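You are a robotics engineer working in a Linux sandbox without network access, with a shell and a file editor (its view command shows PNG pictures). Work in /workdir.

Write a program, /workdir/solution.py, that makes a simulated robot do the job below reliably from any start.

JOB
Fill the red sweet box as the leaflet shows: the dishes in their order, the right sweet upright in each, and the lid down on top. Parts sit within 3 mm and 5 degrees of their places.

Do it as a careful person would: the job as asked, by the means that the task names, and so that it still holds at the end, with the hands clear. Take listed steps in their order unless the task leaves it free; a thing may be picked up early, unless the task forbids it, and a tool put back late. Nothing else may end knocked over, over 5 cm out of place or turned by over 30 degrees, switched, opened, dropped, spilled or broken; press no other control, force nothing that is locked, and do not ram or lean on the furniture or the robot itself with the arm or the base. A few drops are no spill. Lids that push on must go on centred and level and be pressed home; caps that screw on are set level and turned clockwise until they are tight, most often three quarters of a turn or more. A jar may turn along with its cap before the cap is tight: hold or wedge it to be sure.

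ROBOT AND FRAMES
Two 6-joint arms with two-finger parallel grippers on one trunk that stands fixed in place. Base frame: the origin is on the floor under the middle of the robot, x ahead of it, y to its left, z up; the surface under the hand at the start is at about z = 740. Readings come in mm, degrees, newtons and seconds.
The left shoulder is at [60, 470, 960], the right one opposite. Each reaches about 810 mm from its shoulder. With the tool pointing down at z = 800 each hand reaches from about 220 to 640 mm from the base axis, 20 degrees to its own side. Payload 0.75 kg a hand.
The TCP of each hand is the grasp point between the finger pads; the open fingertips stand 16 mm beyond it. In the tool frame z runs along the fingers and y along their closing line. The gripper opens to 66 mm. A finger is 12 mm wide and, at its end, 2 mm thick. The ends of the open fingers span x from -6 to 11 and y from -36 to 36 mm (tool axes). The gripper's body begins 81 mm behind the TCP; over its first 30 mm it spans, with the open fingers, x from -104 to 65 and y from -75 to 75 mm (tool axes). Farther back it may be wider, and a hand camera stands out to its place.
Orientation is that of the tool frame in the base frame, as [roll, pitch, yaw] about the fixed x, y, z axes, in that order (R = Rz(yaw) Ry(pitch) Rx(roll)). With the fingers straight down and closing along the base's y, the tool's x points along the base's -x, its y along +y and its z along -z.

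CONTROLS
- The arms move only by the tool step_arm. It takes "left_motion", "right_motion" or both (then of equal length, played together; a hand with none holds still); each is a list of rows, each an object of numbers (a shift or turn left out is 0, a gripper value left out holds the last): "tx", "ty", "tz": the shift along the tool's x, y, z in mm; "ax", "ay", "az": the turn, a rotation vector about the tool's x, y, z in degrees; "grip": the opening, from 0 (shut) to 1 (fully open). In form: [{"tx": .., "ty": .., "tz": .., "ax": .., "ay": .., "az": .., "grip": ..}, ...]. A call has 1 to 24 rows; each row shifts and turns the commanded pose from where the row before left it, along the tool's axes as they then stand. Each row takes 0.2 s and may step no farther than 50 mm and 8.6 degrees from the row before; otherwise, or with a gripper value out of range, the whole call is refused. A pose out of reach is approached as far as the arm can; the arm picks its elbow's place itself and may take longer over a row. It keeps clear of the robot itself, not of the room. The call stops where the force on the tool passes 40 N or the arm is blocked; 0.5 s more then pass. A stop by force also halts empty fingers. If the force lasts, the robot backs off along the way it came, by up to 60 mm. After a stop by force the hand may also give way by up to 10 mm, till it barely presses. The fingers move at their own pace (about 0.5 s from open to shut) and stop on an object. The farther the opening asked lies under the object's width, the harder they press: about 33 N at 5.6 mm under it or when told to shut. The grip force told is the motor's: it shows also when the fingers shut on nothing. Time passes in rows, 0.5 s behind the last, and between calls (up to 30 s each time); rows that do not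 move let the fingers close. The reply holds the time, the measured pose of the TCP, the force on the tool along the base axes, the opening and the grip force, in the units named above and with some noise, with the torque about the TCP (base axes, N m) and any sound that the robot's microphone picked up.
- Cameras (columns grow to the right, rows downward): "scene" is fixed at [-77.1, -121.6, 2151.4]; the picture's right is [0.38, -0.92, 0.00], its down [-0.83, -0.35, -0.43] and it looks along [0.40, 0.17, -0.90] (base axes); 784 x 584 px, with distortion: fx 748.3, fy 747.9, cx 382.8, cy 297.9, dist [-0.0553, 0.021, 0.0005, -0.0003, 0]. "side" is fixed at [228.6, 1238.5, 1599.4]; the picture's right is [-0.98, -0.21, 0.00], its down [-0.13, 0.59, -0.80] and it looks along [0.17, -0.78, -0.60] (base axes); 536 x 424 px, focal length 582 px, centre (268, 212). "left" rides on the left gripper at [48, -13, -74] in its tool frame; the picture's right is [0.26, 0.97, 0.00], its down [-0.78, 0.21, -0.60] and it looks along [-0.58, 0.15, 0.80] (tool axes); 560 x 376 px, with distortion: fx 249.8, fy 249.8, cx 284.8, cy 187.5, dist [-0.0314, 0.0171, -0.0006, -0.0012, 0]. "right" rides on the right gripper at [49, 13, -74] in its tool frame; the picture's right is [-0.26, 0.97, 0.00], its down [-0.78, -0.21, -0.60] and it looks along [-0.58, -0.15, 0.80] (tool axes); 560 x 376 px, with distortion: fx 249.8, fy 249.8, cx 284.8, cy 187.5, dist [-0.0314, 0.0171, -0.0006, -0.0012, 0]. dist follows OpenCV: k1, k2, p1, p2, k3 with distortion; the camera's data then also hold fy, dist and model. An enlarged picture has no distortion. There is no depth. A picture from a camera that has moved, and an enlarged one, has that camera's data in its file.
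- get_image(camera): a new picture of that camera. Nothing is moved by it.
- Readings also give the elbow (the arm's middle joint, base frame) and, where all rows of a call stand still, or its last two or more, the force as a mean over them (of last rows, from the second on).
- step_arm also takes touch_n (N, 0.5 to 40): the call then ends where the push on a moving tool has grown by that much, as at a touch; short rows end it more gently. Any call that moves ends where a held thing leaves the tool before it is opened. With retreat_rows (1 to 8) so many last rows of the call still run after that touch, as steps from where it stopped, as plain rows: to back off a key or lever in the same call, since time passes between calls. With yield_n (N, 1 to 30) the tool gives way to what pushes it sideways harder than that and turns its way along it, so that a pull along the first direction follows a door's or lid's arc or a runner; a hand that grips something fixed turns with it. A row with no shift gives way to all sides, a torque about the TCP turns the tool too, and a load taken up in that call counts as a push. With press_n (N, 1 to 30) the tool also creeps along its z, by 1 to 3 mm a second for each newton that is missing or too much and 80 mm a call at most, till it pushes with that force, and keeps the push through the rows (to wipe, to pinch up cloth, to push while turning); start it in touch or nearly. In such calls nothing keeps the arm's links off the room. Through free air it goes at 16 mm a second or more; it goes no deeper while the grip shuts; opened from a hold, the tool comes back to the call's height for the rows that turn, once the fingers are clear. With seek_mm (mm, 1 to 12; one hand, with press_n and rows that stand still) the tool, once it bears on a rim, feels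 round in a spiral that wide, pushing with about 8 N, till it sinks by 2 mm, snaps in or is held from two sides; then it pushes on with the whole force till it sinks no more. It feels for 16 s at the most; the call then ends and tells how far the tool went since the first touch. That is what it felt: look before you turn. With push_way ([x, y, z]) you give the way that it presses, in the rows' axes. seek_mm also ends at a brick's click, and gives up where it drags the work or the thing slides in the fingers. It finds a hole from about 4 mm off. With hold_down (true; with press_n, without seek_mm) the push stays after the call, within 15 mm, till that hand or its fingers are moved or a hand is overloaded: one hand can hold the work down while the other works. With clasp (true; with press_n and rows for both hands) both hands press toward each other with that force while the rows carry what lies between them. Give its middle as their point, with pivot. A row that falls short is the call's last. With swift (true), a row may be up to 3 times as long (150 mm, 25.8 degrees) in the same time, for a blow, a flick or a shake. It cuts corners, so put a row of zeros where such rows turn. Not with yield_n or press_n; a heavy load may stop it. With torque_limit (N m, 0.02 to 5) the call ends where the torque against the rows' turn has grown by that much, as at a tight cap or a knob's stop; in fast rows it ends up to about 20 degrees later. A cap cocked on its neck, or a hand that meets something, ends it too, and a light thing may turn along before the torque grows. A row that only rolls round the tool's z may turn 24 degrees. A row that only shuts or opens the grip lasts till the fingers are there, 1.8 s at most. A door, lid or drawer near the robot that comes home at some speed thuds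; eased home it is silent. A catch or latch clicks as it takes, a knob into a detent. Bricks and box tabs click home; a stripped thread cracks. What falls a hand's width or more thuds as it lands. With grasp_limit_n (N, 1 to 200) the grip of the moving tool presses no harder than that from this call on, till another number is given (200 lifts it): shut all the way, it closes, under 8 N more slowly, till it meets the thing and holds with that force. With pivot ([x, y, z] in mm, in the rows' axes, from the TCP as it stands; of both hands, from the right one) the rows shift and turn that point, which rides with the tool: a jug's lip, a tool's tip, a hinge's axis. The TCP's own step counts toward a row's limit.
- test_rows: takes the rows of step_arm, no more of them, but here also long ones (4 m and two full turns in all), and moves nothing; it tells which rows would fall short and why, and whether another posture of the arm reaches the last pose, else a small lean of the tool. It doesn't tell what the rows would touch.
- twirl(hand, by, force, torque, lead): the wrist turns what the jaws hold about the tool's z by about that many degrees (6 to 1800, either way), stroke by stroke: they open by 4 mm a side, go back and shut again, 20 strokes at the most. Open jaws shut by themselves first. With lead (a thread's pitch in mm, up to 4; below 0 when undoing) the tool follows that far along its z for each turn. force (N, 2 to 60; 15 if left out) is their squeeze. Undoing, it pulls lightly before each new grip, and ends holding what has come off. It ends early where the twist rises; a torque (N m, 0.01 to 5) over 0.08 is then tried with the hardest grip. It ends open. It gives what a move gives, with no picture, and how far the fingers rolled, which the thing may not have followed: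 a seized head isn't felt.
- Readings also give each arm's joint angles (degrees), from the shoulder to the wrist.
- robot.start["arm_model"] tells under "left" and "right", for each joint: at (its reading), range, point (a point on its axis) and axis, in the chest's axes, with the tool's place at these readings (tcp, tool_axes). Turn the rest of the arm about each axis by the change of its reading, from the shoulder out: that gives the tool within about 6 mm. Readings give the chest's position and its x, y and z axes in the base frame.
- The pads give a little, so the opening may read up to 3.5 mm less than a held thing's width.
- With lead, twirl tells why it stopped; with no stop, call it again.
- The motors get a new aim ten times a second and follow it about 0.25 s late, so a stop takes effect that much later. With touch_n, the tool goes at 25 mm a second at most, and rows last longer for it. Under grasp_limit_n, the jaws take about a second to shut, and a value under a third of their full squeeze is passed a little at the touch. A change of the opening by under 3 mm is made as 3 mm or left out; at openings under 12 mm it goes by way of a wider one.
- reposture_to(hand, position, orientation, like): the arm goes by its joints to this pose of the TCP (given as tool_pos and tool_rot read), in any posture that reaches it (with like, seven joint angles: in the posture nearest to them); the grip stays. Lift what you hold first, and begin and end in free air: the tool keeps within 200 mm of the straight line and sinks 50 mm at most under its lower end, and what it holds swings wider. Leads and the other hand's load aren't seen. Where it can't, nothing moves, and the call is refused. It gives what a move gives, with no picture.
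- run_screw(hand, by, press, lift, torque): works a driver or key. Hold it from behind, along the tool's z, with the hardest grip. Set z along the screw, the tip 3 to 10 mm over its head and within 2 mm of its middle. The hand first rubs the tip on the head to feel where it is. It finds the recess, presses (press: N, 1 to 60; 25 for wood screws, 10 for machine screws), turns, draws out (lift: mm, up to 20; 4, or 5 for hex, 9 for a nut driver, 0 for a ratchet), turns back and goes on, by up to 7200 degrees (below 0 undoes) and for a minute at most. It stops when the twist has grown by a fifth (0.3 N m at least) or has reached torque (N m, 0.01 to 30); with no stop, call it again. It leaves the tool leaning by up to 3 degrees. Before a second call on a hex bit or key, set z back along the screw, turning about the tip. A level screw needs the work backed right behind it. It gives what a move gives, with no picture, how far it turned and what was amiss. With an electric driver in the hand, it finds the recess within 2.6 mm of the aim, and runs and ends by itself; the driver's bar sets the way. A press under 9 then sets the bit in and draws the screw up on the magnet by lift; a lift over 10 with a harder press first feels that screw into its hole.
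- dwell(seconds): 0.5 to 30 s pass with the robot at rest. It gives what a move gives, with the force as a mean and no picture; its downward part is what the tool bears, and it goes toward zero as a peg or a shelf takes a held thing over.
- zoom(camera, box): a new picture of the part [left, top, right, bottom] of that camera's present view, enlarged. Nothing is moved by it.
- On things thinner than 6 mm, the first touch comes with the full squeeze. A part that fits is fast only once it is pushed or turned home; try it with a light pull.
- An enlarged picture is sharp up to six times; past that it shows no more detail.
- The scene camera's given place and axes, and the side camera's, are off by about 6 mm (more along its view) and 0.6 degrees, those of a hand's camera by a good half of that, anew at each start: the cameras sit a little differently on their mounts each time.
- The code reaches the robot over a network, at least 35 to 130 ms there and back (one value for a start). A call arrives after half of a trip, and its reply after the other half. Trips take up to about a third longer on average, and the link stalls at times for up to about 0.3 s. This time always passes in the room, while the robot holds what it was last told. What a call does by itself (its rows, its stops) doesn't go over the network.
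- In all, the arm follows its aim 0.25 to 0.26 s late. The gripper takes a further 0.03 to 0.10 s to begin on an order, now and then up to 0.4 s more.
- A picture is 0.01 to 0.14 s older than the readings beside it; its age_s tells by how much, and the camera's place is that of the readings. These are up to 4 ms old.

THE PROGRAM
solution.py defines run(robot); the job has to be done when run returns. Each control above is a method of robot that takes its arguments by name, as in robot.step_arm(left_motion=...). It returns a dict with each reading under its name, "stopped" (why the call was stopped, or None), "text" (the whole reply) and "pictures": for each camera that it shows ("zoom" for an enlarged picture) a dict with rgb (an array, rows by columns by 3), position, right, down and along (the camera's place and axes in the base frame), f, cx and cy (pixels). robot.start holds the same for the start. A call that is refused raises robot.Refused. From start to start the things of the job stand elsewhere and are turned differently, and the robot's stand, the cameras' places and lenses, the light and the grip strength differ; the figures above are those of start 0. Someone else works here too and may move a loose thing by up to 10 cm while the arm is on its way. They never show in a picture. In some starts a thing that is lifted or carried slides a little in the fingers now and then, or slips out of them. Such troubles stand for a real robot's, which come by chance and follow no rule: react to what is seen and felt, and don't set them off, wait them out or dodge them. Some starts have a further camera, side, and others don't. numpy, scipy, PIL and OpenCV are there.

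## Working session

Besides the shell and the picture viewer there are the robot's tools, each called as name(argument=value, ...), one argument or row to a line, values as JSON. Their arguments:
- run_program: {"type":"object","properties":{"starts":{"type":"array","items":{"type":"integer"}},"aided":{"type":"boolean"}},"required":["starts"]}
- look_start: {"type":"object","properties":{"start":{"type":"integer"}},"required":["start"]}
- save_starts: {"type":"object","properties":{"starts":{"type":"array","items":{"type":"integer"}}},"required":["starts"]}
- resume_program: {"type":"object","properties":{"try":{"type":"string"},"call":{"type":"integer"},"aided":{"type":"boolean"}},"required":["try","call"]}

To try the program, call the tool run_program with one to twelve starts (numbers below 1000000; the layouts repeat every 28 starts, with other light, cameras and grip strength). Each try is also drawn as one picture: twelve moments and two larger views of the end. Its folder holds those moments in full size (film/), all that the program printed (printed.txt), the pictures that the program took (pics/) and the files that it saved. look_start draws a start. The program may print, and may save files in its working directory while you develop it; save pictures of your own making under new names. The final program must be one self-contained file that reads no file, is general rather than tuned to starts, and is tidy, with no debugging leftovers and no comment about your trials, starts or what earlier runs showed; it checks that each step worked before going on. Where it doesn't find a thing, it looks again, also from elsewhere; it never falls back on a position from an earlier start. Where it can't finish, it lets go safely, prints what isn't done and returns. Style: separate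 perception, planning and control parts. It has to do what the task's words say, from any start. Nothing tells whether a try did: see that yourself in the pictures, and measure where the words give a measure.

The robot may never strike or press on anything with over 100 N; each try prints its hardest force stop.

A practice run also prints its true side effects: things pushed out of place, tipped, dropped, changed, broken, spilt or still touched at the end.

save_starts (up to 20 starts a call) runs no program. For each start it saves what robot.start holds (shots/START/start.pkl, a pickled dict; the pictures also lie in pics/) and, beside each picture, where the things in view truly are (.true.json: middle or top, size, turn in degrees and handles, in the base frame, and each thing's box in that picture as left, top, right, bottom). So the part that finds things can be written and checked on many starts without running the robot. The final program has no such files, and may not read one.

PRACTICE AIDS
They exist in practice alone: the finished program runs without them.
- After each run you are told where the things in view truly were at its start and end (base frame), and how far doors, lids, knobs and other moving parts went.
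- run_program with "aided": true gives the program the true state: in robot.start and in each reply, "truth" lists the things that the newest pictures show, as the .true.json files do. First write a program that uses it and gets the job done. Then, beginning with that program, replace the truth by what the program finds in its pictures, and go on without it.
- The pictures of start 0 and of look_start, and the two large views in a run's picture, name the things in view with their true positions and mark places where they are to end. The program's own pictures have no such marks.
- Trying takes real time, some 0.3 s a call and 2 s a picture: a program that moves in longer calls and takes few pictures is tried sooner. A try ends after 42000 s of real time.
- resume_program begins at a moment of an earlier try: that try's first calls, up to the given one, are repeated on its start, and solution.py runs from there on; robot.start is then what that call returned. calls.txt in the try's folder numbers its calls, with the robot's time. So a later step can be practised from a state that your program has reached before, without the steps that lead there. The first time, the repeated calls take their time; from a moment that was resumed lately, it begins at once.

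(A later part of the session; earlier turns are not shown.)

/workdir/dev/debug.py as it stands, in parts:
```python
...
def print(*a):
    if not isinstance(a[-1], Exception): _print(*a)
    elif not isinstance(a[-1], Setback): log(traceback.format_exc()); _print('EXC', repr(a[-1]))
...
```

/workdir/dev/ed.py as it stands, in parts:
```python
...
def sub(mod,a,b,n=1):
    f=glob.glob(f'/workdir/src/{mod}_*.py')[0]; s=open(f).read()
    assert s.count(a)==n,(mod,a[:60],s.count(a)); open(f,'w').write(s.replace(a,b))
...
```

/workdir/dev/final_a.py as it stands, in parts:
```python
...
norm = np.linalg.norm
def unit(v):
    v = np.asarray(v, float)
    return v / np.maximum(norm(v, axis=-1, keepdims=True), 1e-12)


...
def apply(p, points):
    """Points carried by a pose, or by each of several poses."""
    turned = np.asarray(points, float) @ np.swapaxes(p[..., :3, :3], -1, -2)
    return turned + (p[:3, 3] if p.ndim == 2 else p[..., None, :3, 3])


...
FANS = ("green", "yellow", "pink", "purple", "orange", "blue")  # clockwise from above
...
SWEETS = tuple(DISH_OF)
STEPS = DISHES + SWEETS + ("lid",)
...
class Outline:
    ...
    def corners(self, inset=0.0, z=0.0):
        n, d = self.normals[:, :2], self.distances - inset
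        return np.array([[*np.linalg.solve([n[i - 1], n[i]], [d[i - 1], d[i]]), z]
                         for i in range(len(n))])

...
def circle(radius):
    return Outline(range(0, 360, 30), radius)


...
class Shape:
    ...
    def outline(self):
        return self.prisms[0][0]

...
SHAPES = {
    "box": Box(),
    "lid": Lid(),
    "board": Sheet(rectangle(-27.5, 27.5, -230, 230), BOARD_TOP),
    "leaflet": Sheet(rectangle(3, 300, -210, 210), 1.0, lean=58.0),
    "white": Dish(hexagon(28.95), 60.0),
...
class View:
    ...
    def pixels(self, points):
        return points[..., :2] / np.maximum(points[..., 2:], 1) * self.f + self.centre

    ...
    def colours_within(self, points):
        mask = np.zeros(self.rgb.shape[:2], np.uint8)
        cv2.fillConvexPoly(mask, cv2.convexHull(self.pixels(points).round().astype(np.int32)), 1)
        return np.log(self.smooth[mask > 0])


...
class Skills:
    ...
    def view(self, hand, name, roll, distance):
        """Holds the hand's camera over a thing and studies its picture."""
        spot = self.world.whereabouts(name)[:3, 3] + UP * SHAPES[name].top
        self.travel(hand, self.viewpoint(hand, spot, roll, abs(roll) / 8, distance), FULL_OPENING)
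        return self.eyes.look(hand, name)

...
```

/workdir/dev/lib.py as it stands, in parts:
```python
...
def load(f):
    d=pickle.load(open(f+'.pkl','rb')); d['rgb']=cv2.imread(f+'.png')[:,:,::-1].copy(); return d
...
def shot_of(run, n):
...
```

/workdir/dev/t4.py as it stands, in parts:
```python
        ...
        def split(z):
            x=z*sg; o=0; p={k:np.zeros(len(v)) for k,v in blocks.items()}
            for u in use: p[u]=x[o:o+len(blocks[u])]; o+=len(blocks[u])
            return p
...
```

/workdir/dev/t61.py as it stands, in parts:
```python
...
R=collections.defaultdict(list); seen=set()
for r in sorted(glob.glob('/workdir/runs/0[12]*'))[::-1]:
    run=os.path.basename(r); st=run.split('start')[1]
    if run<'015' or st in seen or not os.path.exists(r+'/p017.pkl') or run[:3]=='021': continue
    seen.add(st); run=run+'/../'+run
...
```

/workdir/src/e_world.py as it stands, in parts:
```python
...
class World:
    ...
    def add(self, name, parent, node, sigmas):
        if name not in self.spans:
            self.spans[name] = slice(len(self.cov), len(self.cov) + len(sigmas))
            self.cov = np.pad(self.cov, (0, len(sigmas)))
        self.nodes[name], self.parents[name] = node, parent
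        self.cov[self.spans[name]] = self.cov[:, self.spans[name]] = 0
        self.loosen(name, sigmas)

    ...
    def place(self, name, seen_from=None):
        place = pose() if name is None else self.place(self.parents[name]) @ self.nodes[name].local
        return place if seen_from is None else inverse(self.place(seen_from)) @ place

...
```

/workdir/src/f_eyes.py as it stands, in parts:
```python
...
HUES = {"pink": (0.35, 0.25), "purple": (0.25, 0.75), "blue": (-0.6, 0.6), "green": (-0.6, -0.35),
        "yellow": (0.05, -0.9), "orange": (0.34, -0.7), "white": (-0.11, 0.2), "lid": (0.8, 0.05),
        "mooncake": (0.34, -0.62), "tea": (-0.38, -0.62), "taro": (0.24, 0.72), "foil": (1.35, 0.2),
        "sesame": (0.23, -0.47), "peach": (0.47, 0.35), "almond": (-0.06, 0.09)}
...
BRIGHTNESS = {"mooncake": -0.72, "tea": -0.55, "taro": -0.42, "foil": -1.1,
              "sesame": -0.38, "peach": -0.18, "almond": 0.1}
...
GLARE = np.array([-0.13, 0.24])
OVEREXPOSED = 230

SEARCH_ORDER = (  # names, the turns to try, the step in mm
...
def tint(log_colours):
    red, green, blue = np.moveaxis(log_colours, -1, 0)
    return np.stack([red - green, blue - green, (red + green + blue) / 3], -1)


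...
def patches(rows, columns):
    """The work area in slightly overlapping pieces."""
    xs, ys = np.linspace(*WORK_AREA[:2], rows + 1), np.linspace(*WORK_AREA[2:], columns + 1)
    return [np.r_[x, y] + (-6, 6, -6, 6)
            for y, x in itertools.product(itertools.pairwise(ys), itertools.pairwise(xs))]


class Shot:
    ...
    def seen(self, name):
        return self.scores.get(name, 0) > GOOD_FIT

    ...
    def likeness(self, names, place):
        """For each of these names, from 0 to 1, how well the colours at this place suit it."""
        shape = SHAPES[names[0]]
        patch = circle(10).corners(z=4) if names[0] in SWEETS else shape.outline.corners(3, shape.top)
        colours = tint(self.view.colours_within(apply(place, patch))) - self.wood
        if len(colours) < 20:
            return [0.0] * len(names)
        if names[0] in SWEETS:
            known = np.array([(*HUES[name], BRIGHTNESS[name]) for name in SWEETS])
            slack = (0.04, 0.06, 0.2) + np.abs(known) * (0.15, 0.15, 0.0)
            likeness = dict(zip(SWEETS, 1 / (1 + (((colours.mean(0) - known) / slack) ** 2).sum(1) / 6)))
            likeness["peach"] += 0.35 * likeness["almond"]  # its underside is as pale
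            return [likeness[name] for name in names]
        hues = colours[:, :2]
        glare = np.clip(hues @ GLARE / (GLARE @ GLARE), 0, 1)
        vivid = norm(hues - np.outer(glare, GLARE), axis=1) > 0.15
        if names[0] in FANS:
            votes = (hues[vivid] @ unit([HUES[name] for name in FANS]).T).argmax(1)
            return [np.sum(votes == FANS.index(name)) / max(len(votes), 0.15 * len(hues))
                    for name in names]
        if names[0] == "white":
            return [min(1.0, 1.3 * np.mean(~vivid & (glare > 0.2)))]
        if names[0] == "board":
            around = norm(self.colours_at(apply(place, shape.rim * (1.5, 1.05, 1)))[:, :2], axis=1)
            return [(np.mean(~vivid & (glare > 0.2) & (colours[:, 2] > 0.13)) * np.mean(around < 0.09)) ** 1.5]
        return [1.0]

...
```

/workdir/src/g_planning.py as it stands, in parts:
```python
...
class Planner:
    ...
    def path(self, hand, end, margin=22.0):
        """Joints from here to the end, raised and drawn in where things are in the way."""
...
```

```bash
cd /workdir && cat src/b_parts.py
```

```text
# ======================================================================================
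# The parts of the kit and the leaflet's recipe
# ======================================================================================

TABLE_Z = 740.0
FANS = ("green", "yellow", "pink", "purple", "orange", "blue")  # clockwise from above
DISHES = ("white",) + FANS
DISH_OF = {"mooncake": "white", "taro": "yellow", "tea": "pink", "sesame": "blue",
           "foil": "green", "peach": "purple", "almond": "orange"}
SWEETS = tuple(DISH_OF)
STEPS = DISHES + SWEETS + ("lid",)
BALLS = ("sesame", "foil", "peach")

SLOT_RADIUS = 62.4
BOX_FLOOR = 5.0
BOX_FLANGE = 8.8
DISH_FLOOR = 3.7
DISH_WALL = 3.2
BOARD_TOP = 6.0
KNOB_RADIUS = 12.0
KNOB_MIDDLE = 49.0
PINCH = np.array([3.2, 0.0, 14.0])  # where the fingers meet first, in the tool frame

# An edge shows in outline only (o) or always (=); it may be brighter outside (+) or inside (-, ~).
MARKS = {"o": (0, 0.0), "=": (1, 0.0), "+": (1, 0.75), "-": (1, -0.75), "~": (1, -0.35)}


class Outline:
    """A convex polygon, given by the directions and distances of its sides."""

    def __init__(self, directions, distances):
        self.normals = np.array([heading(a) for a in directions])
        self.distances = np.zeros(len(self.normals)) + distances

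    def corners(self, inset=0.0, z=0.0):
        n, d = self.normals[:, :2], self.distances - inset
        return np.array([[*np.linalg.solve([n[i - 1], n[i]], [d[i - 1], d[i]]), z]
                         for i in range(len(n))])

    def sides(self, points):
        return points @ self.normals.T - self.distances

    def distance(self, points):
        return self.sides(points).max(-1)


def hexagon(apothem):
    return Outline(range(30, 360, 60), apothem)


def circle(radius):
    return Outline(range(0, 360, 30), radius)


def rectangle(x0, x1, y0, y1):
    return Outline((0, 90, 180, 270), (x1, y1, -x0, -y0))


class Edges:
    """Short straight pieces of edge. The sign tells how surely the side to a piece's right,
    seen from above, is the brighter (above zero) or the darker one."""

    def __init__(self, ends, signs=0.0):
        self.ends = np.reshape(ends, (-1, 2, 3))
        self.signs = np.zeros(len(self.ends)) + signs
        self.middles = self.ends.mean(1)

    @classmethod
    def joined(cls, parts):
        return cls(np.vstack([part.ends for part in parts]), np.hstack([part.signs for part in parts]))

    def __len__(self):
        return len(self.ends)

    def __getitem__(self, choice):
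        return Edges(self.ends[choice], self.signs[choice])

    def moved(self, place):
        return Edges(apply(place, self.ends), self.signs)


class Shape:
    """Faces that hide things, edge pieces that show in pictures, prisms that are in the way."""

    symmetry = 360.0  # the turn that leaves it the same; 0 for round things
    waist = 0.0       # height of its origin over its base
    lean = 0.0        # how it stands on the table
    piece = 9.0       # length of its edge pieces
    fewest = 1        # how many of them even a short edge has
    roughness = 0.45  # how far its true edges stray from them

    def __init__(self):
        self.faces = np.zeros((0, 3, 3))
        self.pieces = np.zeros((0, 4, 3))  # the two ends, the normals of the two faces
        self.marks = np.zeros((0, 2))      # whether it always shows, its sign
        self.prisms = []                   # outline, top, thickness of the wall

    @property
    def outline(self):
        return self.prisms[0][0]

    @property
    def top(self):
        return self.prisms[0][1]

    def radius(self):
        return norm(self.outline.corners(), axis=1).max()

    def rim(self):
        """Points round its base."""
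        corners = self.outline.corners(z=-self.waist)
        shares = np.arange(0, 1, min(1, 20 / self.radius))[:, None, None]
        return (corners * shares + np.roll(corners, 1, 0) * (1 - shares)).reshape(-1, 3)

    def surface(self):
        """Points strewn evenly over its faces."""
        random = np.random.default_rng(0)
        areas = norm(np.cross(*np.diff(self.faces, axis=1).swapaxes(0, 1)), axis=1)
        faces = random.choice(self.faces, 300, p=areas / areas.sum())
        return np.einsum("nk,nkj->nj", random.dirichlet((1, 1, 1), len(faces)), faces)

    def add_edge(self, a, b, normals, mark):
        points = np.linspace(a, b, 1 + max(self.fewest, round(norm(b - a) / self.piece)))
        self.pieces = np.r_[self.pieces, [(*ends, *normals) for ends in itertools.pairwise(points)]]
        self.marks = np.r_[self.marks, [MARKS[mark]] * (len(points) - 1)]

    def add_bands(self, rings, marks, closed=True, capped=True, corners=False):
        """Joins rings of points by faces; each ring has a mark, or a dot if it never shows."""
        rings = np.array(rings, float)
        count = rings.shape[1]
        sides = range(count if closed else count - 1)
        normals = np.zeros((len(rings) + 1, count, 3))
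        normals[0], normals[-1] = -UP, UP if capped else -UP
        faces = []
        for j, i in itertools.product(range(len(rings) - 1), sides):
            (a, b), (d, c) = rings[j:j + 2, [i, (i + 1) % count]]
            normals[j + 1, i] = unit(np.cross(c - a, d - b))
            faces += [(a, b, c), (a, c, d)]
        if capped:
            faces += [rings[j, [0, i, i + 1]] for j in (0, -1) for i in range(1, count - 1)]
        self.faces = np.r_[self.faces, faces]
        for (j, mark), i in itertools.product(enumerate(marks), sides):
            if mark != ".":
                self.add_edge(*rings[j, [i, (i + 1) % count]], normals[j:j + 2, i], mark)
        for i in sides if corners else ():
            self.add_edge(*rings[-2:, i], normals[-2, [i - 1, i]], "o")

    def edges(self, eye):
        """The edge pieces that face the eye."""
        one, other = np.einsum("nkj,nj->kn", self.pieces[:, 2:], eye - self.pieces[:, 0]) > 0
        return Edges(self.pieces[:, :2], self.marks[:, 1])[(one != other) | (one & (self.marks[:, 0] > 0))]

    def distance(self, points):
        """Distance of points from the shape, below zero inside it."""
        result = np.inf
        for outline, top, wall in self.prisms:
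            side = outline.distance(points)
            up = np.maximum(points[..., 2] - top, -self.waist - points[..., 2])
            side = np.maximum(side, -side - wall)
            outside = np.hypot(np.maximum(side, 0), np.maximum(up, 0))
            result = np.minimum(result, outside + np.minimum(np.maximum(side, up), 0))
        return result

    def standing(self, x, y, yaw=0.0):
        return pose((x, y, TABLE_Z + self.waist), about(2, yaw) @ about(1, -self.lean))


class Box(Shape):
    symmetry = 60.0

    def __init__(self):
        super().__init__()
        profile = ((101, 0), (101.2, BOX_FLANGE), (96.3, BOX_FLANGE), (96.3, 15), (95.2, 16),
                   (93, 16), (92.1, 15), (92.3, 4.5))
        self.add_bands([hexagon(a).corners(z=z) for a, z in profile], "o=.=o+++")
        hub, rim = hexagon(31).corners(), hexagon(93).corners()
        rib = ((1.6, 4.5), (1.6, 8.45), (0, 11), (-1.6, 8.45), (-1.6, 4.5))
        for i in range(6):
            for ends in (np.array([hub[i - 1], hub[i]]), np.array([hub[i], rim[i]])):
                across = unit(np.cross(ends[1] - ends[0], UP))
                self.add_bands([ends + across * w + UP * z for w, z in rib], ".-o+.", False, False)
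        self.prisms = [(hexagon(96.5), 16, 4.2), (hexagon(101), BOX_FLANGE, 8),
                       (hexagon(101), BOX_FLOOR, np.inf)]


class Dish(Shape):
    def __init__(self, outline, symmetry):
        super().__init__()
        self.symmetry = symmetry
        profile = ((1.5, 0), (0.2, 1.5), (0, 25.2), (DISH_WALL, 25.2), (3.0, 5.6), (4.85, 3.4))
        self.add_bands([outline.corners(inset, z) for inset, z in profile], "..~+==")
        self.prisms = [(outline, 25.6, DISH_WALL), (outline, DISH_FLOOR, np.inf)]


class Lid(Shape):
    symmetry = 60.0

    def __init__(self):
        super().__init__()
        profile = ((101, 0), (101, 35.6), (99, 37.9), (81.3, 37.9), (78, 37.9), (78, 35.9))
        self.add_bands([hexagon(a).corners(z=z) for a, z in profile], "ooo==.", capped=False)
        spoke = ((1.85, 35.9), (1.85, 37.4), (-1.85, 37.4), (-1.85, 35.9))
        for angle in range(0, 360, 60):
            ends, across = np.outer((20, 86), heading(angle)), heading(angle - 90)
            self.add_bands([ends + across * w + UP * z for w, z in spoke], "oooo", False, False)
        self.add_bands([circle(r).corners(z=z) for r, z in ((16, 36), (KNOB_RADIUS, 60))], "..")
        self.prisms = [(hexagon(101), 37.9, np.inf), (circle(KNOB_RADIUS), KNOB_MIDDLE + KNOB_RADIUS, np.inf)]


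class Sheet(Shape):
    piece = 20.0
    fewest = 8

    def __init__(self, outline, top, lean=0.0):
        super().__init__()
        self.lean = lean
        self.add_bands([outline.corners(z=z) for z in (0, top)], "o=")
        self.prisms = [(outline, top, np.inf)]


class Sweet(Shape):
    """A round sweet; its origin lies at the height where it is gripped."""

    symmetry = 0.0
    roughness = 0.7
    OUTLINE_PIECES = 24

    def __init__(self, profile, waist):
        super().__init__()
        self.waist, self.foot = waist, profile[0][0]
        self.width = 2 * max(r for r, _ in profile)
        self.shoulder = max(z for r, z in profile if r > 0.45 * self.width) - waist  # its side is steep up to here
        self.skin = np.array([heading(a) * r + UP * (z - waist)
                              for r, z in profile for a in range(0, 360, 10)])
        self.add_bands([circle(r).corners(1.2, z - waist) for r, z in profile], "." * len(profile))
        self.prisms = [(circle(self.width / 2), profile[-1][1] - waist, np.inf)]

    def lying(self, position, rotation):
        return pose((*position[:2], TABLE_Z - (self.skin @ rotation[2]).min()), rotation)

    def edges(self, eye):
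        along = unit(-eye)
        right = unit(np.cross(along, (0.31, 0.95, 0.0)))
        rays = self.skin - eye
        flat = rays @ np.c_[right, np.cross(along, right)] / (rays @ along)[:, None]
        hull = cv2.convexHull((flat * norm(eye)).astype(np.float32), returnPoints=False)[:, 0]
        hull = np.r_[hull, hull[0]]
        run = np.r_[0, np.cumsum(norm(np.diff(flat[hull], axis=0), axis=1))]
        marks = np.linspace(0, run[-1], self.OUTLINE_PIECES + 1)
        points = np.array([np.interp(marks, run, c) for c in self.skin[hull].T]).T
        return Edges.joined([Edges(np.stack([points[:-1], points[1:]], 1)), super().edges(eye)])


class Cake(Sweet):
    """A drum with two rings moulded into its top."""

    def __init__(self, radius, height):
        profile = ((radius - 0.3, 0), (radius, height - 2.2), (0.72 * radius, height - 0.8))
        super().__init__(profile, height / 2)
        for share, count in ((0.71, 10), (0.31, 6)):
            ring = [heading(a) * share * radius + UP * self.top for a in np.linspace(0, 360, count + 1)]
            for a, b in itertools.pairwise(ring):
                self.add_edge(a, b, (UP, UP), "=")


class Ball(Sweet):
    """A dome, whose own colour covers one share of it below a border and another above."""

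    def __init__(self, profile, waist, border, shares):
        super().__init__(profile, waist)
        heights = self.skin[:, 2] + waist - border
        self.zones = list(zip((self.skin[heights < 0.1], self.skin[heights > -0.1]), shares))


class Fingers(Shape):
    """The two fingers in the tool frame, drawn fatter by a margin."""

    SECTIONS = ((-27, 30, 3, 24, -66), (-27, 30, 3, 24, -50),
                (-13, 14.8, 2.45, 13.5, -16), (-1.8, 8.3, -0.4, 1.4, 16))
    HULL = ((-27, 30, 3, 39, -50), SECTIONS[-1])

    def __init__(self, opening, margin=0.0):
        super().__init__()
        for side in (-1, 1):
            rings = []
            for x0, x1, y0, y1, z in self.SECTIONS + margin * np.array([-1, 1, -1, 1, 1]):
                y0, y1 = side * (opening / 2 + y0), side * (opening / 2 + y1)
                rings.append([(x0, y0, z), (x1, y0, z), (x1, y1, z), (x0, y1, z)][::side])
            self.add_bands(rings, "...o", corners=True)


FAN_DISH = Dish(Outline((90, 210, 270, 330), (29.1, 28.95, 29.1, 28.95)), 360.0)
SHAPES = {
    "box": Box(),
    "lid": Lid(),
    "board": Sheet(rectangle(-27.5, 27.5, -230, 230), BOARD_TOP),
    "leaflet": Sheet(rectangle(3, 300, -210, 210), 1.0, lean=58.0),
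    "white": Dish(hexagon(28.95), 60.0),
    **{colour: FAN_DISH for colour in FANS},
    "mooncake": Cake(16.6, 19),
    "taro": Cake(15.6, 18),
    "tea": Cake(15.7, 18),
    "almond": Cake(15.7, 17),
    "sesame": Ball([(np.sqrt(225 - (z - 11.3) ** 2), z) for z in (0, 3, 6, 9, 13, 17, 20, 23, 25, 26)],
                   11.3, 6.0, (0.97, 0.72)),
    "foil": Ball(((13.2, 0), (14.6, 1.8), (14.5, 11.8), (10, 17.5), (2, 20)), 9.0, 1.8, (0.6, 0.6)),
    "peach": Ball(((12, 0), (16, 9.4), (14.6, 15.6), (9.4, 21.8), (1.5, 28)), 10.5, 9.4, (0.05, 0.95)),
}
WORK_AREA = (170.0, 890.0, -660.0, 800.0)


def table_spots(step):
    """A grid of points over the work area."""
    x0, x1, y0, y1 = WORK_AREA
    return np.mgrid[x0:x1:step, y0:y1:step, TABLE_Z:TABLE_Z + 1].T[0]


def slot_pose(slot):
    """Where a fan dish sits in the box; the slots count clockwise."""
    angle = 90 - 60 * slot
    return pose(heading(angle) * SLOT_RADIUS + UP * BOX_FLOOR, about(2, angle - 90))


def resting_sweet(sweet, position, board):
    """How a sweet rests there: on the table, on the board or leaning on the board's edge."""
    sides = SHAPES["board"].outline.sides(apply(inverse(board), position))
    beyond = sides.max()
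    if beyond < 1.5 or beyond > sweet.foot + 0.5:
        return shifted(sweet.standing(*position[:2]), UP * BOARD_TOP * (beyond < 1.5))
    outward = board[:3, :3] @ SHAPES["board"].outline.normals[sides.argmax()]
    tilt = 0.0
    for _ in range(5):
        tilt = np.arctan2(BOARD_TOP, beyond - sweet.waist * np.sin(tilt) + sweet.foot * np.cos(tilt))
    height = TABLE_Z + sweet.foot * np.sin(tilt) + sweet.waist * np.cos(tilt)
    return pose((*position[:2], height), turn(np.degrees(tilt) * np.cross(UP, outward)))
```

```bash
cd /workdir/dev && cat lib.py && cat ed.py && cat t36.py && ls ../runs | tail -40 && nproc
```

```text
import glob, pickle, json, sys, time
sys.path.insert(0,'/workdir/dev'); from mont import mont
for _f in sorted(glob.glob('/workdir/src/*.py')): exec(compile(open(_f).read(),_f,'exec'))
np.set_printoptions(precision=2, suppress=True, linewidth=200)
KEY={'lacquer sweet box':'box','sweet box lid':'lid','small mooncake':'mooncake','green tea cake':'tea','red foil sweet':'foil','long sweet board':'board'}
def key(n): return KEY.get(n,n.split()[0])
def truth(s):
    T={}
    for f in glob.glob(f'/workdir/shots/{s}/pics/*.true.json'):
        for t in json.load(open(f))['things']: T[key(t['name'])]=t
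    return T
def start(s): return pickle.load(open(f'/workdir/shots/{s}/start.pkl','rb'))
def load(f):
    d=pickle.load(open(f+'.pkl','rb')); d['rgb']=cv2.imread(f+'.png')[:,:,::-1].copy(); return d
def canvas(view,s=2): return cv2.resize((255*(view.rgb[:,:,::-1]/255.)**.75).astype(np.uint8),None,fx=s,fy=s,interpolation=cv2.INTER_CUBIC)
def draw(view,C,s=2,im=None,col=(255,255,0),text=None):
    if im is None: im=canvas(view,s)
    uv=(view.pixels(C)+.5)*s-.5
    for u,v in uv: cv2.circle(im,(int(u*8),int(v*8)),11,col,-1,cv2.LINE_AA,3)
    if text and len(uv): cv2.putText(im,text,tuple(int(a) for a in uv.mean(0)),0,.45,col,1,cv2.LINE_AA)
    return im
def shot_of(run, n):
    f=sorted(glob.glob(f'/workdir/runs/{run}*'))[0]+f'/p{int(n):03d}'
    d=pickle.load(open(f+'.pkl','rb')); d['rgb']=cv2.imread(f+'.jpg')[:,:,::-1].copy()
    w=World(); b=d['before']; w.nodes={}
    for k,v in b['nodes'].items():
        n=Linkage() if 'weights' in v else Rigid(None); vars(n).update(v); w.nodes[k]=n
    w.parents=dict(b['parents']); w.spans=dict(b['spans']); w.cov=b['cov'].astype(float); w.openings=dict(b['openings'])
    for k,v in b.get('extra',{}).items(): setattr(w,k,v)
    s=Shot(w,d["camera"],View(d)); s.meta=d
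    t=w.table; w.table=rectangle(*WORK_AREA)
    if isinstance(t,dict): vars(w.table).update(t)
    w.woods.setdefault("scene camera",np.array([.14,-.25,4.9]))
    return s
def overlay(s, places=None, names=None, scale=2):
    places=places or {k:s.world.place(k,s.camera) for k in s.world.things}
    places={k:p for k,p in places.items() if k in SHAPES}
    bl=s.blockers(places); im=canvas(s.view,scale)
    for k,p in places.items():
        if names and k not in names: continue
        e=s.edges(k,p,bl)
        if len(e): draw(s.view,apply(p,e.middles),scale,im,(0,255,0) if k=='box' else (255,255,0))
    return im
def replay(run, ns):
    w=None
    for n in ns:
        s=shot_of(run,n)
        if w is None: w=s.world
        else: w.read(s.meta['read']); s.world=w
        yield s
import glob
def sub(mod,a,b,n=1):
    f=glob.glob(f'/workdir/src/{mod}_*.py')[0]; s=open(f).read()
    assert s.count(a)==n,(mod,a[:60],s.count(a)); open(f,'w').write(s.replace(a,b))
def between(mod,a,b,new):
    f=glob.glob(f'/workdir/src/{mod}_*.py')[0]; s=open(f).read()
    assert s.count(a)==1,(mod,a[:60],s.count(a)); i=s.index(a); j=s.index(b,i+1) if b else len(s); open(f,'w').write(s[:i]+new+s[j:])
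from lib import *
import resource
run=sys.argv[1]; S=list(replay(run,range(1,17))); w=S[0].world; e=Eyes.__new__(Eyes); e.world=w; it=iter(S); print(S[3].view.size); e.shoot=lambda *a: next(it)
t=time.time(); e.survey(list(SHAPES)); print([k for k in SHAPES if k not in w.things],time.time()-t,resource.getrusage(0).ru_maxrss//1024,'MB')
016_start2
016_start8
016_start9
017_start10
017_start13
017_start15
017_start16
017_start17
017_start18
018_start0
018_start11
018_start3
018_start5
018_start6
018_start7
019_start12
019_start14
019_start19
019_start28
019_start35
019_start7
020_start30
020_start32
020_start36
020_start38
020_start41
020_start44
021_start38
022_start30
022_start32
022_start36
022_start40
022_start41
022_start46
023_start20
023_start21
023_start22
023_start23
023_start24
023_start25
2
```

```bash
cd /workdir/dev && cat > t62.py <<'E'
from lib import *
import os
D=[]; seen=set()
for r in sorted(glob.glob('/workdir/runs/0[12]*'))[::-1]:
    run=os.path.basename(r); st=run.split('start')[1]
    if run<'015' or st in seen or not os.path.exists(r+'/p017.pkl') or run[:3]=='021': continue
    seen.add(st); run=run+'/../'+run
    W=shot_of(run,17).world; T=shot_of(run,17).meta['truth']; S=[shot_of(run,n) for n in range(2,17)]
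    for k in STEPS[:-1]:
        if k not in W.things or k not in T: continue
        p=W.place(k); e=p[:2,3]-T[k]['centre'][:2]
        if norm(e)>35: continue
        for s,(x0,x1,y0,y1) in zip(S,patches(3,5)):
            if x0<p[0,3]<x1 and y0<p[1,3]<y1:
                s.world=W; pl=W.place(k,s.camera); shape=SHAPES[k]
                patch = circle(10).corners(z=4) if k in SWEETS else shape.outline.corners(3, shape.top)
                c=tint(s.view.colours_within(apply(pl,patch)))-s.wood
                u,v=s.view.pixels(pl[:3,3]).astype(int); crop=cv2.getRectSubPix(s.view.rgb,(110,110),(float(u),float(v)))
                D.append((st,k,c,crop)); break
pickle.dump(D,open('t62.pkl','wb'))
E
time python t62.py; cat > t63.py <<'E'
from lib import *
D=pickle.load(open('t62.pkl','rb'))
H=np.array([HUES[n] for n in FANS])
for g in (0,0.3,0.5,0.7,1.0):
    print('g',g)
    for k in FANS:
        R=[]
        for st,n,c,_ in D:
            if n!=k: continue
            hues=c[:,:2]; glare=np.clip(hues@GLARE/(GLARE@GLARE),0,1); vivid=norm(hues-np.outer(glare,GLARE),axis=1)>0.15
            votes=((hues[vivid]-g*GLARE)@unit(H-g*GLARE).T).argmax(1); L=np.bincount(votes,minlength=6)/max(len(votes),.15*len(hues))
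            own=L[FANS.index(k)]; L[FANS.index(k)]=0; R.append((own,L.max(),FANS[L.argmax()],st,vivid.mean()))
        R.sort(); print('  ',k,[(round(a,2),round(b,2),c,d) for a,b,c,d,e in R[:3]])
E
python t63.py | sed 's/np.float64//g'
```

```text
g 0
   green [((0.44), (0.55), 'blue', '12'), ((0.46), (0.51), 'blue', '36'), ((0.63), (0.35), 'blue', '13')]
   yellow [((1.0), (0.0), 'green', '9'), ((1.0), (0.0), 'orange', '15'), ((1.0), (0.0), 'orange', '13')]
   pink [((0.46), (0.53), 'purple', '10'), ((0.48), (0.52), 'purple', '18'), ((0.48), (0.52), 'purple', '30')]
   purple [((0.99), (0.01), 'pink', '16'), ((0.99), (0.01), 'pink', '8'), ((0.99), (0.01), 'pink', '10')]
   orange [((0.48), (0.52), 'pink', '2'), ((0.66), (0.34), 'pink', '28'), ((0.71), (0.29), 'pink', '12')]
   blue [((1.0), (0.0), 'yellow', '6'), ((1.0), (0.0), 'yellow', '15'), ((1.0), (0.0), 'yellow', '10')]
g 0.3
   green [((0.86), (0.1), 'blue', '36'), ((0.94), (0.06), 'yellow', '46'), ((0.95), (0.04), 'yellow', '16')]
   yellow [((1.0), (0.0), 'orange', '13'), ((1.0), (0.0), 'green', '9'), ((1.0), (0.0), 'orange', '15')]
   pink [((0.62), (0.37), 'purple', '30'), ((0.7), (0.29), 'purple', '18'), ((0.83), (0.16), 'purple', '2')]
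   purple [((0.98), (0.02), 'pink', '8'), ((0.98), (0.02), 'pink', '16'), ((0.98), (0.02), 'pink', '46')]
   orange [((0.87), (0.13), 'pink', '2'), ((0.95), (0.05), 'pink', '12'), ((0.95), (0.05), 'pink', '13')]
   blue [((1.0), (0.0), 'yellow', '6'), ((1.0), (0.0), 'purple', '18'), ((1.0), (0.0), 'yellow', '15')]
g 0.5
   green [((0.94), (0.06), 'yellow', '46'), ((0.95), (0.05), 'yellow', '13'), ((0.95), (0.05), 'yellow', '30')]
   yellow [((0.99), (0.01), 'orange', '13'), ((1.0), (0.0), 'orange', '8'), ((1.0), (0.0), 'orange', '9')]
   pink [((0.94), (0.06), 'purple', '18'), ((0.95), (0.03), 'orange', '13'), ((0.97), (0.02), 'purple', '8')]
   purple [((0.97), (0.03), 'pink', '8'), ((0.98), (0.02), 'pink', '44'), ((0.98), (0.02), 'pink', '46')]
   orange [((0.99), (0.01), 'pink', '40'), ((0.99), (0.01), 'pink', '2'), ((0.99), (0.01), 'pink', '13')]
   blue [((1.0), (0.0), 'yellow', '6'), ((1.0), (0.0), 'purple', '18'), ((1.0), (0.0), 'yellow', '15')]
g 0.7
   green [((0.93), (0.07), 'yellow', '46'), ((0.94), (0.06), 'yellow', '13'), ((0.94), (0.06), 'yellow', '30')]
   yellow [((0.99), (0.01), 'orange', '13'), ((1.0), (0.0), 'orange', '3'), ((1.0), (0.0), 'orange', '9')]
   pink [((0.96), (0.04), 'orange', '13'), ((0.96), (0.03), 'purple', '18'), ((0.98), (0.02), 'orange', '10')]
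   purple [((0.97), (0.03), 'pink', '44'), ((0.97), (0.03), 'pink', '8'), ((0.97), (0.03), 'pink', '14')]
   orange [((1.0), (0.0), 'yellow', '6'), ((1.0), (0.0), 'yellow', '18'), ((1.0), (0.0), 'yellow', '36')]
   blue [((1.0), (0.0), 'purple', '6'), ((1.0), (0.0), 'purple', '30'), ((1.0), (0.0), 'purple', '18')]
g 1.0
   green [((0.91), (0.09), 'yellow', '44'), ((0.93), (0.07), 'yellow', '46'), ((0.93), (0.07), 'yellow', '13')]
   yellow [((0.97), (0.03), 'orange', '15'), ((0.97), (0.03), 'orange', '13'), ((0.97), (0.03), 'orange', '8')]
   pink [((0.95), (0.05), 'orange', '13'), ((0.97), (0.03), 'orange', '14'), ((0.97), (0.03), 'orange', '10')]
   purple [((0.95), (0.05), 'pink', '44'), ((0.96), (0.04), 'pink', '8'), ((0.96), (0.04), 'pink', '14')]
   orange [((1.0), (0.0), 'yellow', '18'), ((1.0), (0.0), 'yellow', '6'), ((1.0), (0.0), 'yellow', '36')]
   blue [((0.99), (0.01), 'purple', '30'), ((1.0), (0.0), 'purple', '6'), ((1.0), (0.0), 'purple', '46')]
real	0m10.073s
user	0m17.299s
sys	0m0.370s
```

```bash
cd /workdir/dev && cat > e.py <<'E'
from ed import *
sub('f','''            votes = (hues[vivid] @ unit([HUES[name] for name in FANS]).T).argmax(1)
''','''            sheen = 0.7 * GLARE
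            votes = ((hues[vivid] - sheen) @ unit([HUES[name] - sheen for name in FANS]).T).argmax(1)
''')
E
python e.py; cat > t64.py <<'E'
from lib import *
import matplotlib; matplotlib.use('Agg')
E
python t64.py; cat > t64.py <<'E'
from lib import *
D=pickle.load(open('t62.pkl','rb'))
for k in SWEETS:
    M=np.array([np.r_[c.mean(0),c.std(0)] for st,n,c,_ in D if n==k]); print(k,len(M),(*HUES[k],BRIGHTNESS[k])); print(np.percentile(M,(0,10,50,90,100),axis=0))
rows=[np.hstack([cr[25:85,25:85] for st,n,c,cr in D if n==k][:26]) for k in SWEETS]
cv2.imwrite('m1.png',np.vstack(rows)[:,:,::-1])
E
python t64.py
```

```text
mooncake 30 (0.34, -0.62, -0.72)
[[ 0.33 -0.69 -0.76  0.01  0.05  0.06]
 [ 0.34 -0.68 -0.75  0.02  0.05  0.07]
 [ 0.35 -0.64 -0.72  0.02  0.06  0.08]
 [ 0.36 -0.6  -0.61  0.03  0.07  0.1 ]
 [ 0.37 -0.53 -0.44  0.03  0.07  0.1 ]]
taro 30 (0.24, 0.72, -0.42)
[[ 0.22  0.63 -0.55  0.03  0.03  0.06]
 [ 0.25  0.73 -0.5   0.03  0.04  0.08]
 [ 0.3   0.8  -0.45  0.04  0.05  0.09]
 [ 0.34  0.86 -0.4   0.06  0.07  0.11]
 [ 0.36  0.87 -0.14  0.06  0.08  0.12]]
tea 30 (-0.38, -0.62, -0.55)
[[-0.42 -0.78 -0.65  0.01  0.05  0.07]
 [-0.41 -0.73 -0.63  0.01  0.06  0.07]
 [-0.4  -0.69 -0.58  0.02  0.07  0.09]
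 [-0.38 -0.63 -0.52  0.02  0.08  0.11]
 [-0.36 -0.55 -0.19  0.03  0.09  0.12]]
sesame 29 (0.23, -0.47, -0.38)
[[ 0.19 -0.77 -0.56  0.06  0.25  0.19]
 [ 0.23 -0.69 -0.43  0.07  0.28  0.19]
 [ 0.25 -0.61 -0.39  0.08  0.31  0.21]
 [ 0.26 -0.52 -0.35  0.09  0.33  0.23]
 [ 0.28 -0.33  0.14  0.1   0.35  0.24]]
foil 30 (1.35, 0.2, -1.1)
[[ 1.21  0.15 -1.25  0.2   0.02  0.23]
 [ 1.29  0.18 -1.1   0.23  0.03  0.31]
 [ 1.39  0.22 -0.99  0.33  0.03  0.42]
 [ 1.44  0.25 -0.86  0.4   0.05  0.47]
 [ 1.52  0.28 -0.44  0.46  0.05  0.49]]
peach 30 (0.47, 0.35, -0.18)
[[ 0.45  0.34 -0.22  0.02  0.01  0.05]
 [ 0.48  0.36 -0.21  0.02  0.02  0.05]
 [ 0.51  0.38 -0.18  0.03  0.02  0.08]
 [ 0.53  0.4  -0.12  0.04  0.03  0.11]
 [ 0.54  0.42 -0.04  0.05  0.04  0.12]]
almond 30 (-0.06, 0.09, 0.1)
[[-0.07 -0.    0.11  0.    0.01  0.04]
 [-0.07  0.07  0.12  0.    0.01  0.06]
 [-0.07  0.09  0.15  0.01  0.01  0.07]
 [-0.05  0.1   0.2   0.01  0.01  0.09]
 [-0.03  0.11  0.45  0.01  0.02  0.1 ]]Traceback (most recent call last):
  File "/workdir/dev/t64.py", line 2, in <module>
    import matplotlib; matplotlib.use('Agg')
    ^^^^^^^^^^^^^^^^^
ModuleNotFoundError: No module named 'matplotlib'
```

View /workdir/dev/m1.png

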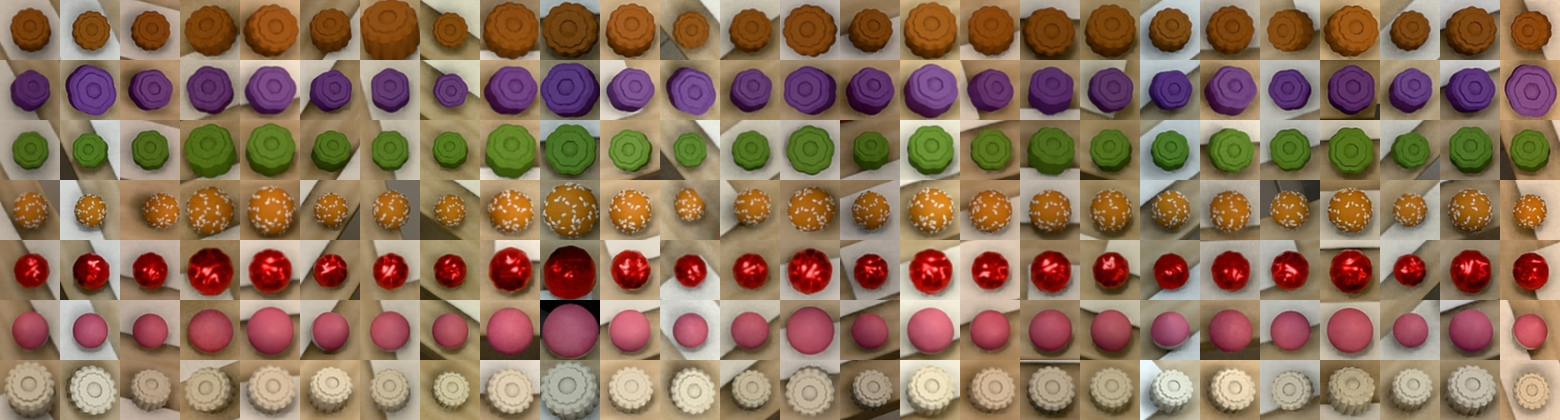

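```bash
cd /workdir/dev && cat > e.py <<'E'
from ed import *
sub('f','''            slack = (0.04, 0.06, 0.2) + np.abs(known) * (0.15, 0.15, 0.0)
''','''            slack = (0.04, 0.06, 0.2) + 0.15 * np.abs(known)
''')
sub('f','''  # its underside is as pale
''','''  # its underside is as pale
            likeness["mooncake" if colours[:, 1].std() > SPECKLED else "sesame"] *= 0.65
''')
sub('f','''OVEREXPOSED = 230
''','''SPECKLED = 0.15  # the scatter of hues that tells of sesame seeds
OVEREXPOSED = 230
''')
E
python e.py; python t61.py; for r in 023_start20 023_start23 019_start12 016_start2 ; do python t36.py $r; done
```

```text
8 sesame wrong [51.44 39.76]
white     30 own [0.99 1.   1.  ] ratio [ 98.7 100. ] (None, '9') score [0.64 0.66 0.75]
green     30 own [0.93 0.95 0.98] ratio [14.1 17.9] ('yellow', '46') score [0.5  0.57 0.64]
yellow    30 own [0.99 1.   1.  ] ratio [99.4 99.7] ('orange', '13') score [0.6  0.62 0.68]
pink      30 own [0.96 0.98 0.99] ratio [24.7 48.1] ('orange', '13') score [0.53 0.56 0.66]
purple    30 own [0.97 0.97 0.99] ratio [29.  37.9] ('pink', '44') score [0.53 0.58 0.61]
orange    30 own [1. 1. 1.] ratio [99.6 99.8] ('yellow', '6') score [0.51 0.56 0.65]
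blue      30 own [1. 1. 1.] ratio [99.7 99.9] ('purple', '6') score [0.52 0.55 0.62]
mooncake  30 own [0.85 0.96 0.99] ratio [2.4 2.7] ('sesame', '28') score [0.61 0.63 0.69]
taro      30 own [0.66 0.67 0.86] ratio [1.6 3.2] ('peach', '9') score [0.6  0.62 0.67]
tea       30 own [0.69 0.9  0.95] ratio [ 8.4 10.8] ('mooncake', '9') score [0.61 0.63 0.68]
sesame    29 own [0.48 0.64 0.8 ] ratio [1.3 1.3] ('mooncake', '10') score [0.5  0.57 0.65]
foil      30 own [0.64 0.86 0.95] ratio [ 8.3 10.5] ('peach', '2') score [0.75 0.77 0.85]
peach     30 own [0.89 0.94 0.98] ratio [3.3 3.6] ('taro', '28') score [0.65 0.7  0.76]
almond    30 own [0.62 0.95 0.98] ratio [1.7 1.9] ('peach', '2') score [0.38 0.45 0.52]
[784 585]
[] 12.87412142753601 318 MB
[784 585]
[] 14.346950769424438 317 MBTraceback (most recent call last):
  File "/workdir/dev/t36.py", line 3, in <module>
    run=sys.argv[1]; S=list(replay(run,range(1,17))); w=S[0].world; e=Eyes.__new__(Eyes); e.world=w; it=iter(S); print(S[3].view.size); e.shoot=lambda *a: next(it)
                       ~~~~^^^^^^^^^^^^^^^^^^^^^^^^^
  File "/workdir/dev/lib.py", line 47, in replay
    s=shot_of(run,n)
  File "/workdir/dev/lib.py", line 24, in shot_of
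    d=pickle.load(open(f+'.pkl','rb')); d['rgb']=cv2.imread(f+'.jpg')[:,:,::-1].copy()
                  ~~~~^^^^^^^^^^^^^^^
FileNotFoundError: [Errno 2] No such file or directory: '/workdir/runs/023_start20/p001.pkl'
Traceback (most recent call last):
  File "/workdir/dev/t36.py", line 3, in <module>
    run=sys.argv[1]; S=list(replay(run,range(1,17))); w=S[0].world; e=Eyes.__new__(Eyes); e.world=w; it=iter(S); print(S[3].view.size); e.shoot=lambda *a: next(it)
                       ~~~~^^^^^^^^^^^^^^^^^^^^^^^^^
  File "/workdir/dev/lib.py", line 47, in replay
    s=shot_of(run,n)
  File "/workdir/dev/lib.py", line 24, in shot_of
    d=pickle.load(open(f+'.pkl','rb')); d['rgb']=cv2.imread(f+'.jpg')[:,:,::-1].copy()
                  ~~~~^^^^^^^^^^^^^^^
FileNotFoundError: [Errno 2] No such file or directory: '/workdir/runs/023_start23/p001.pkl'
```

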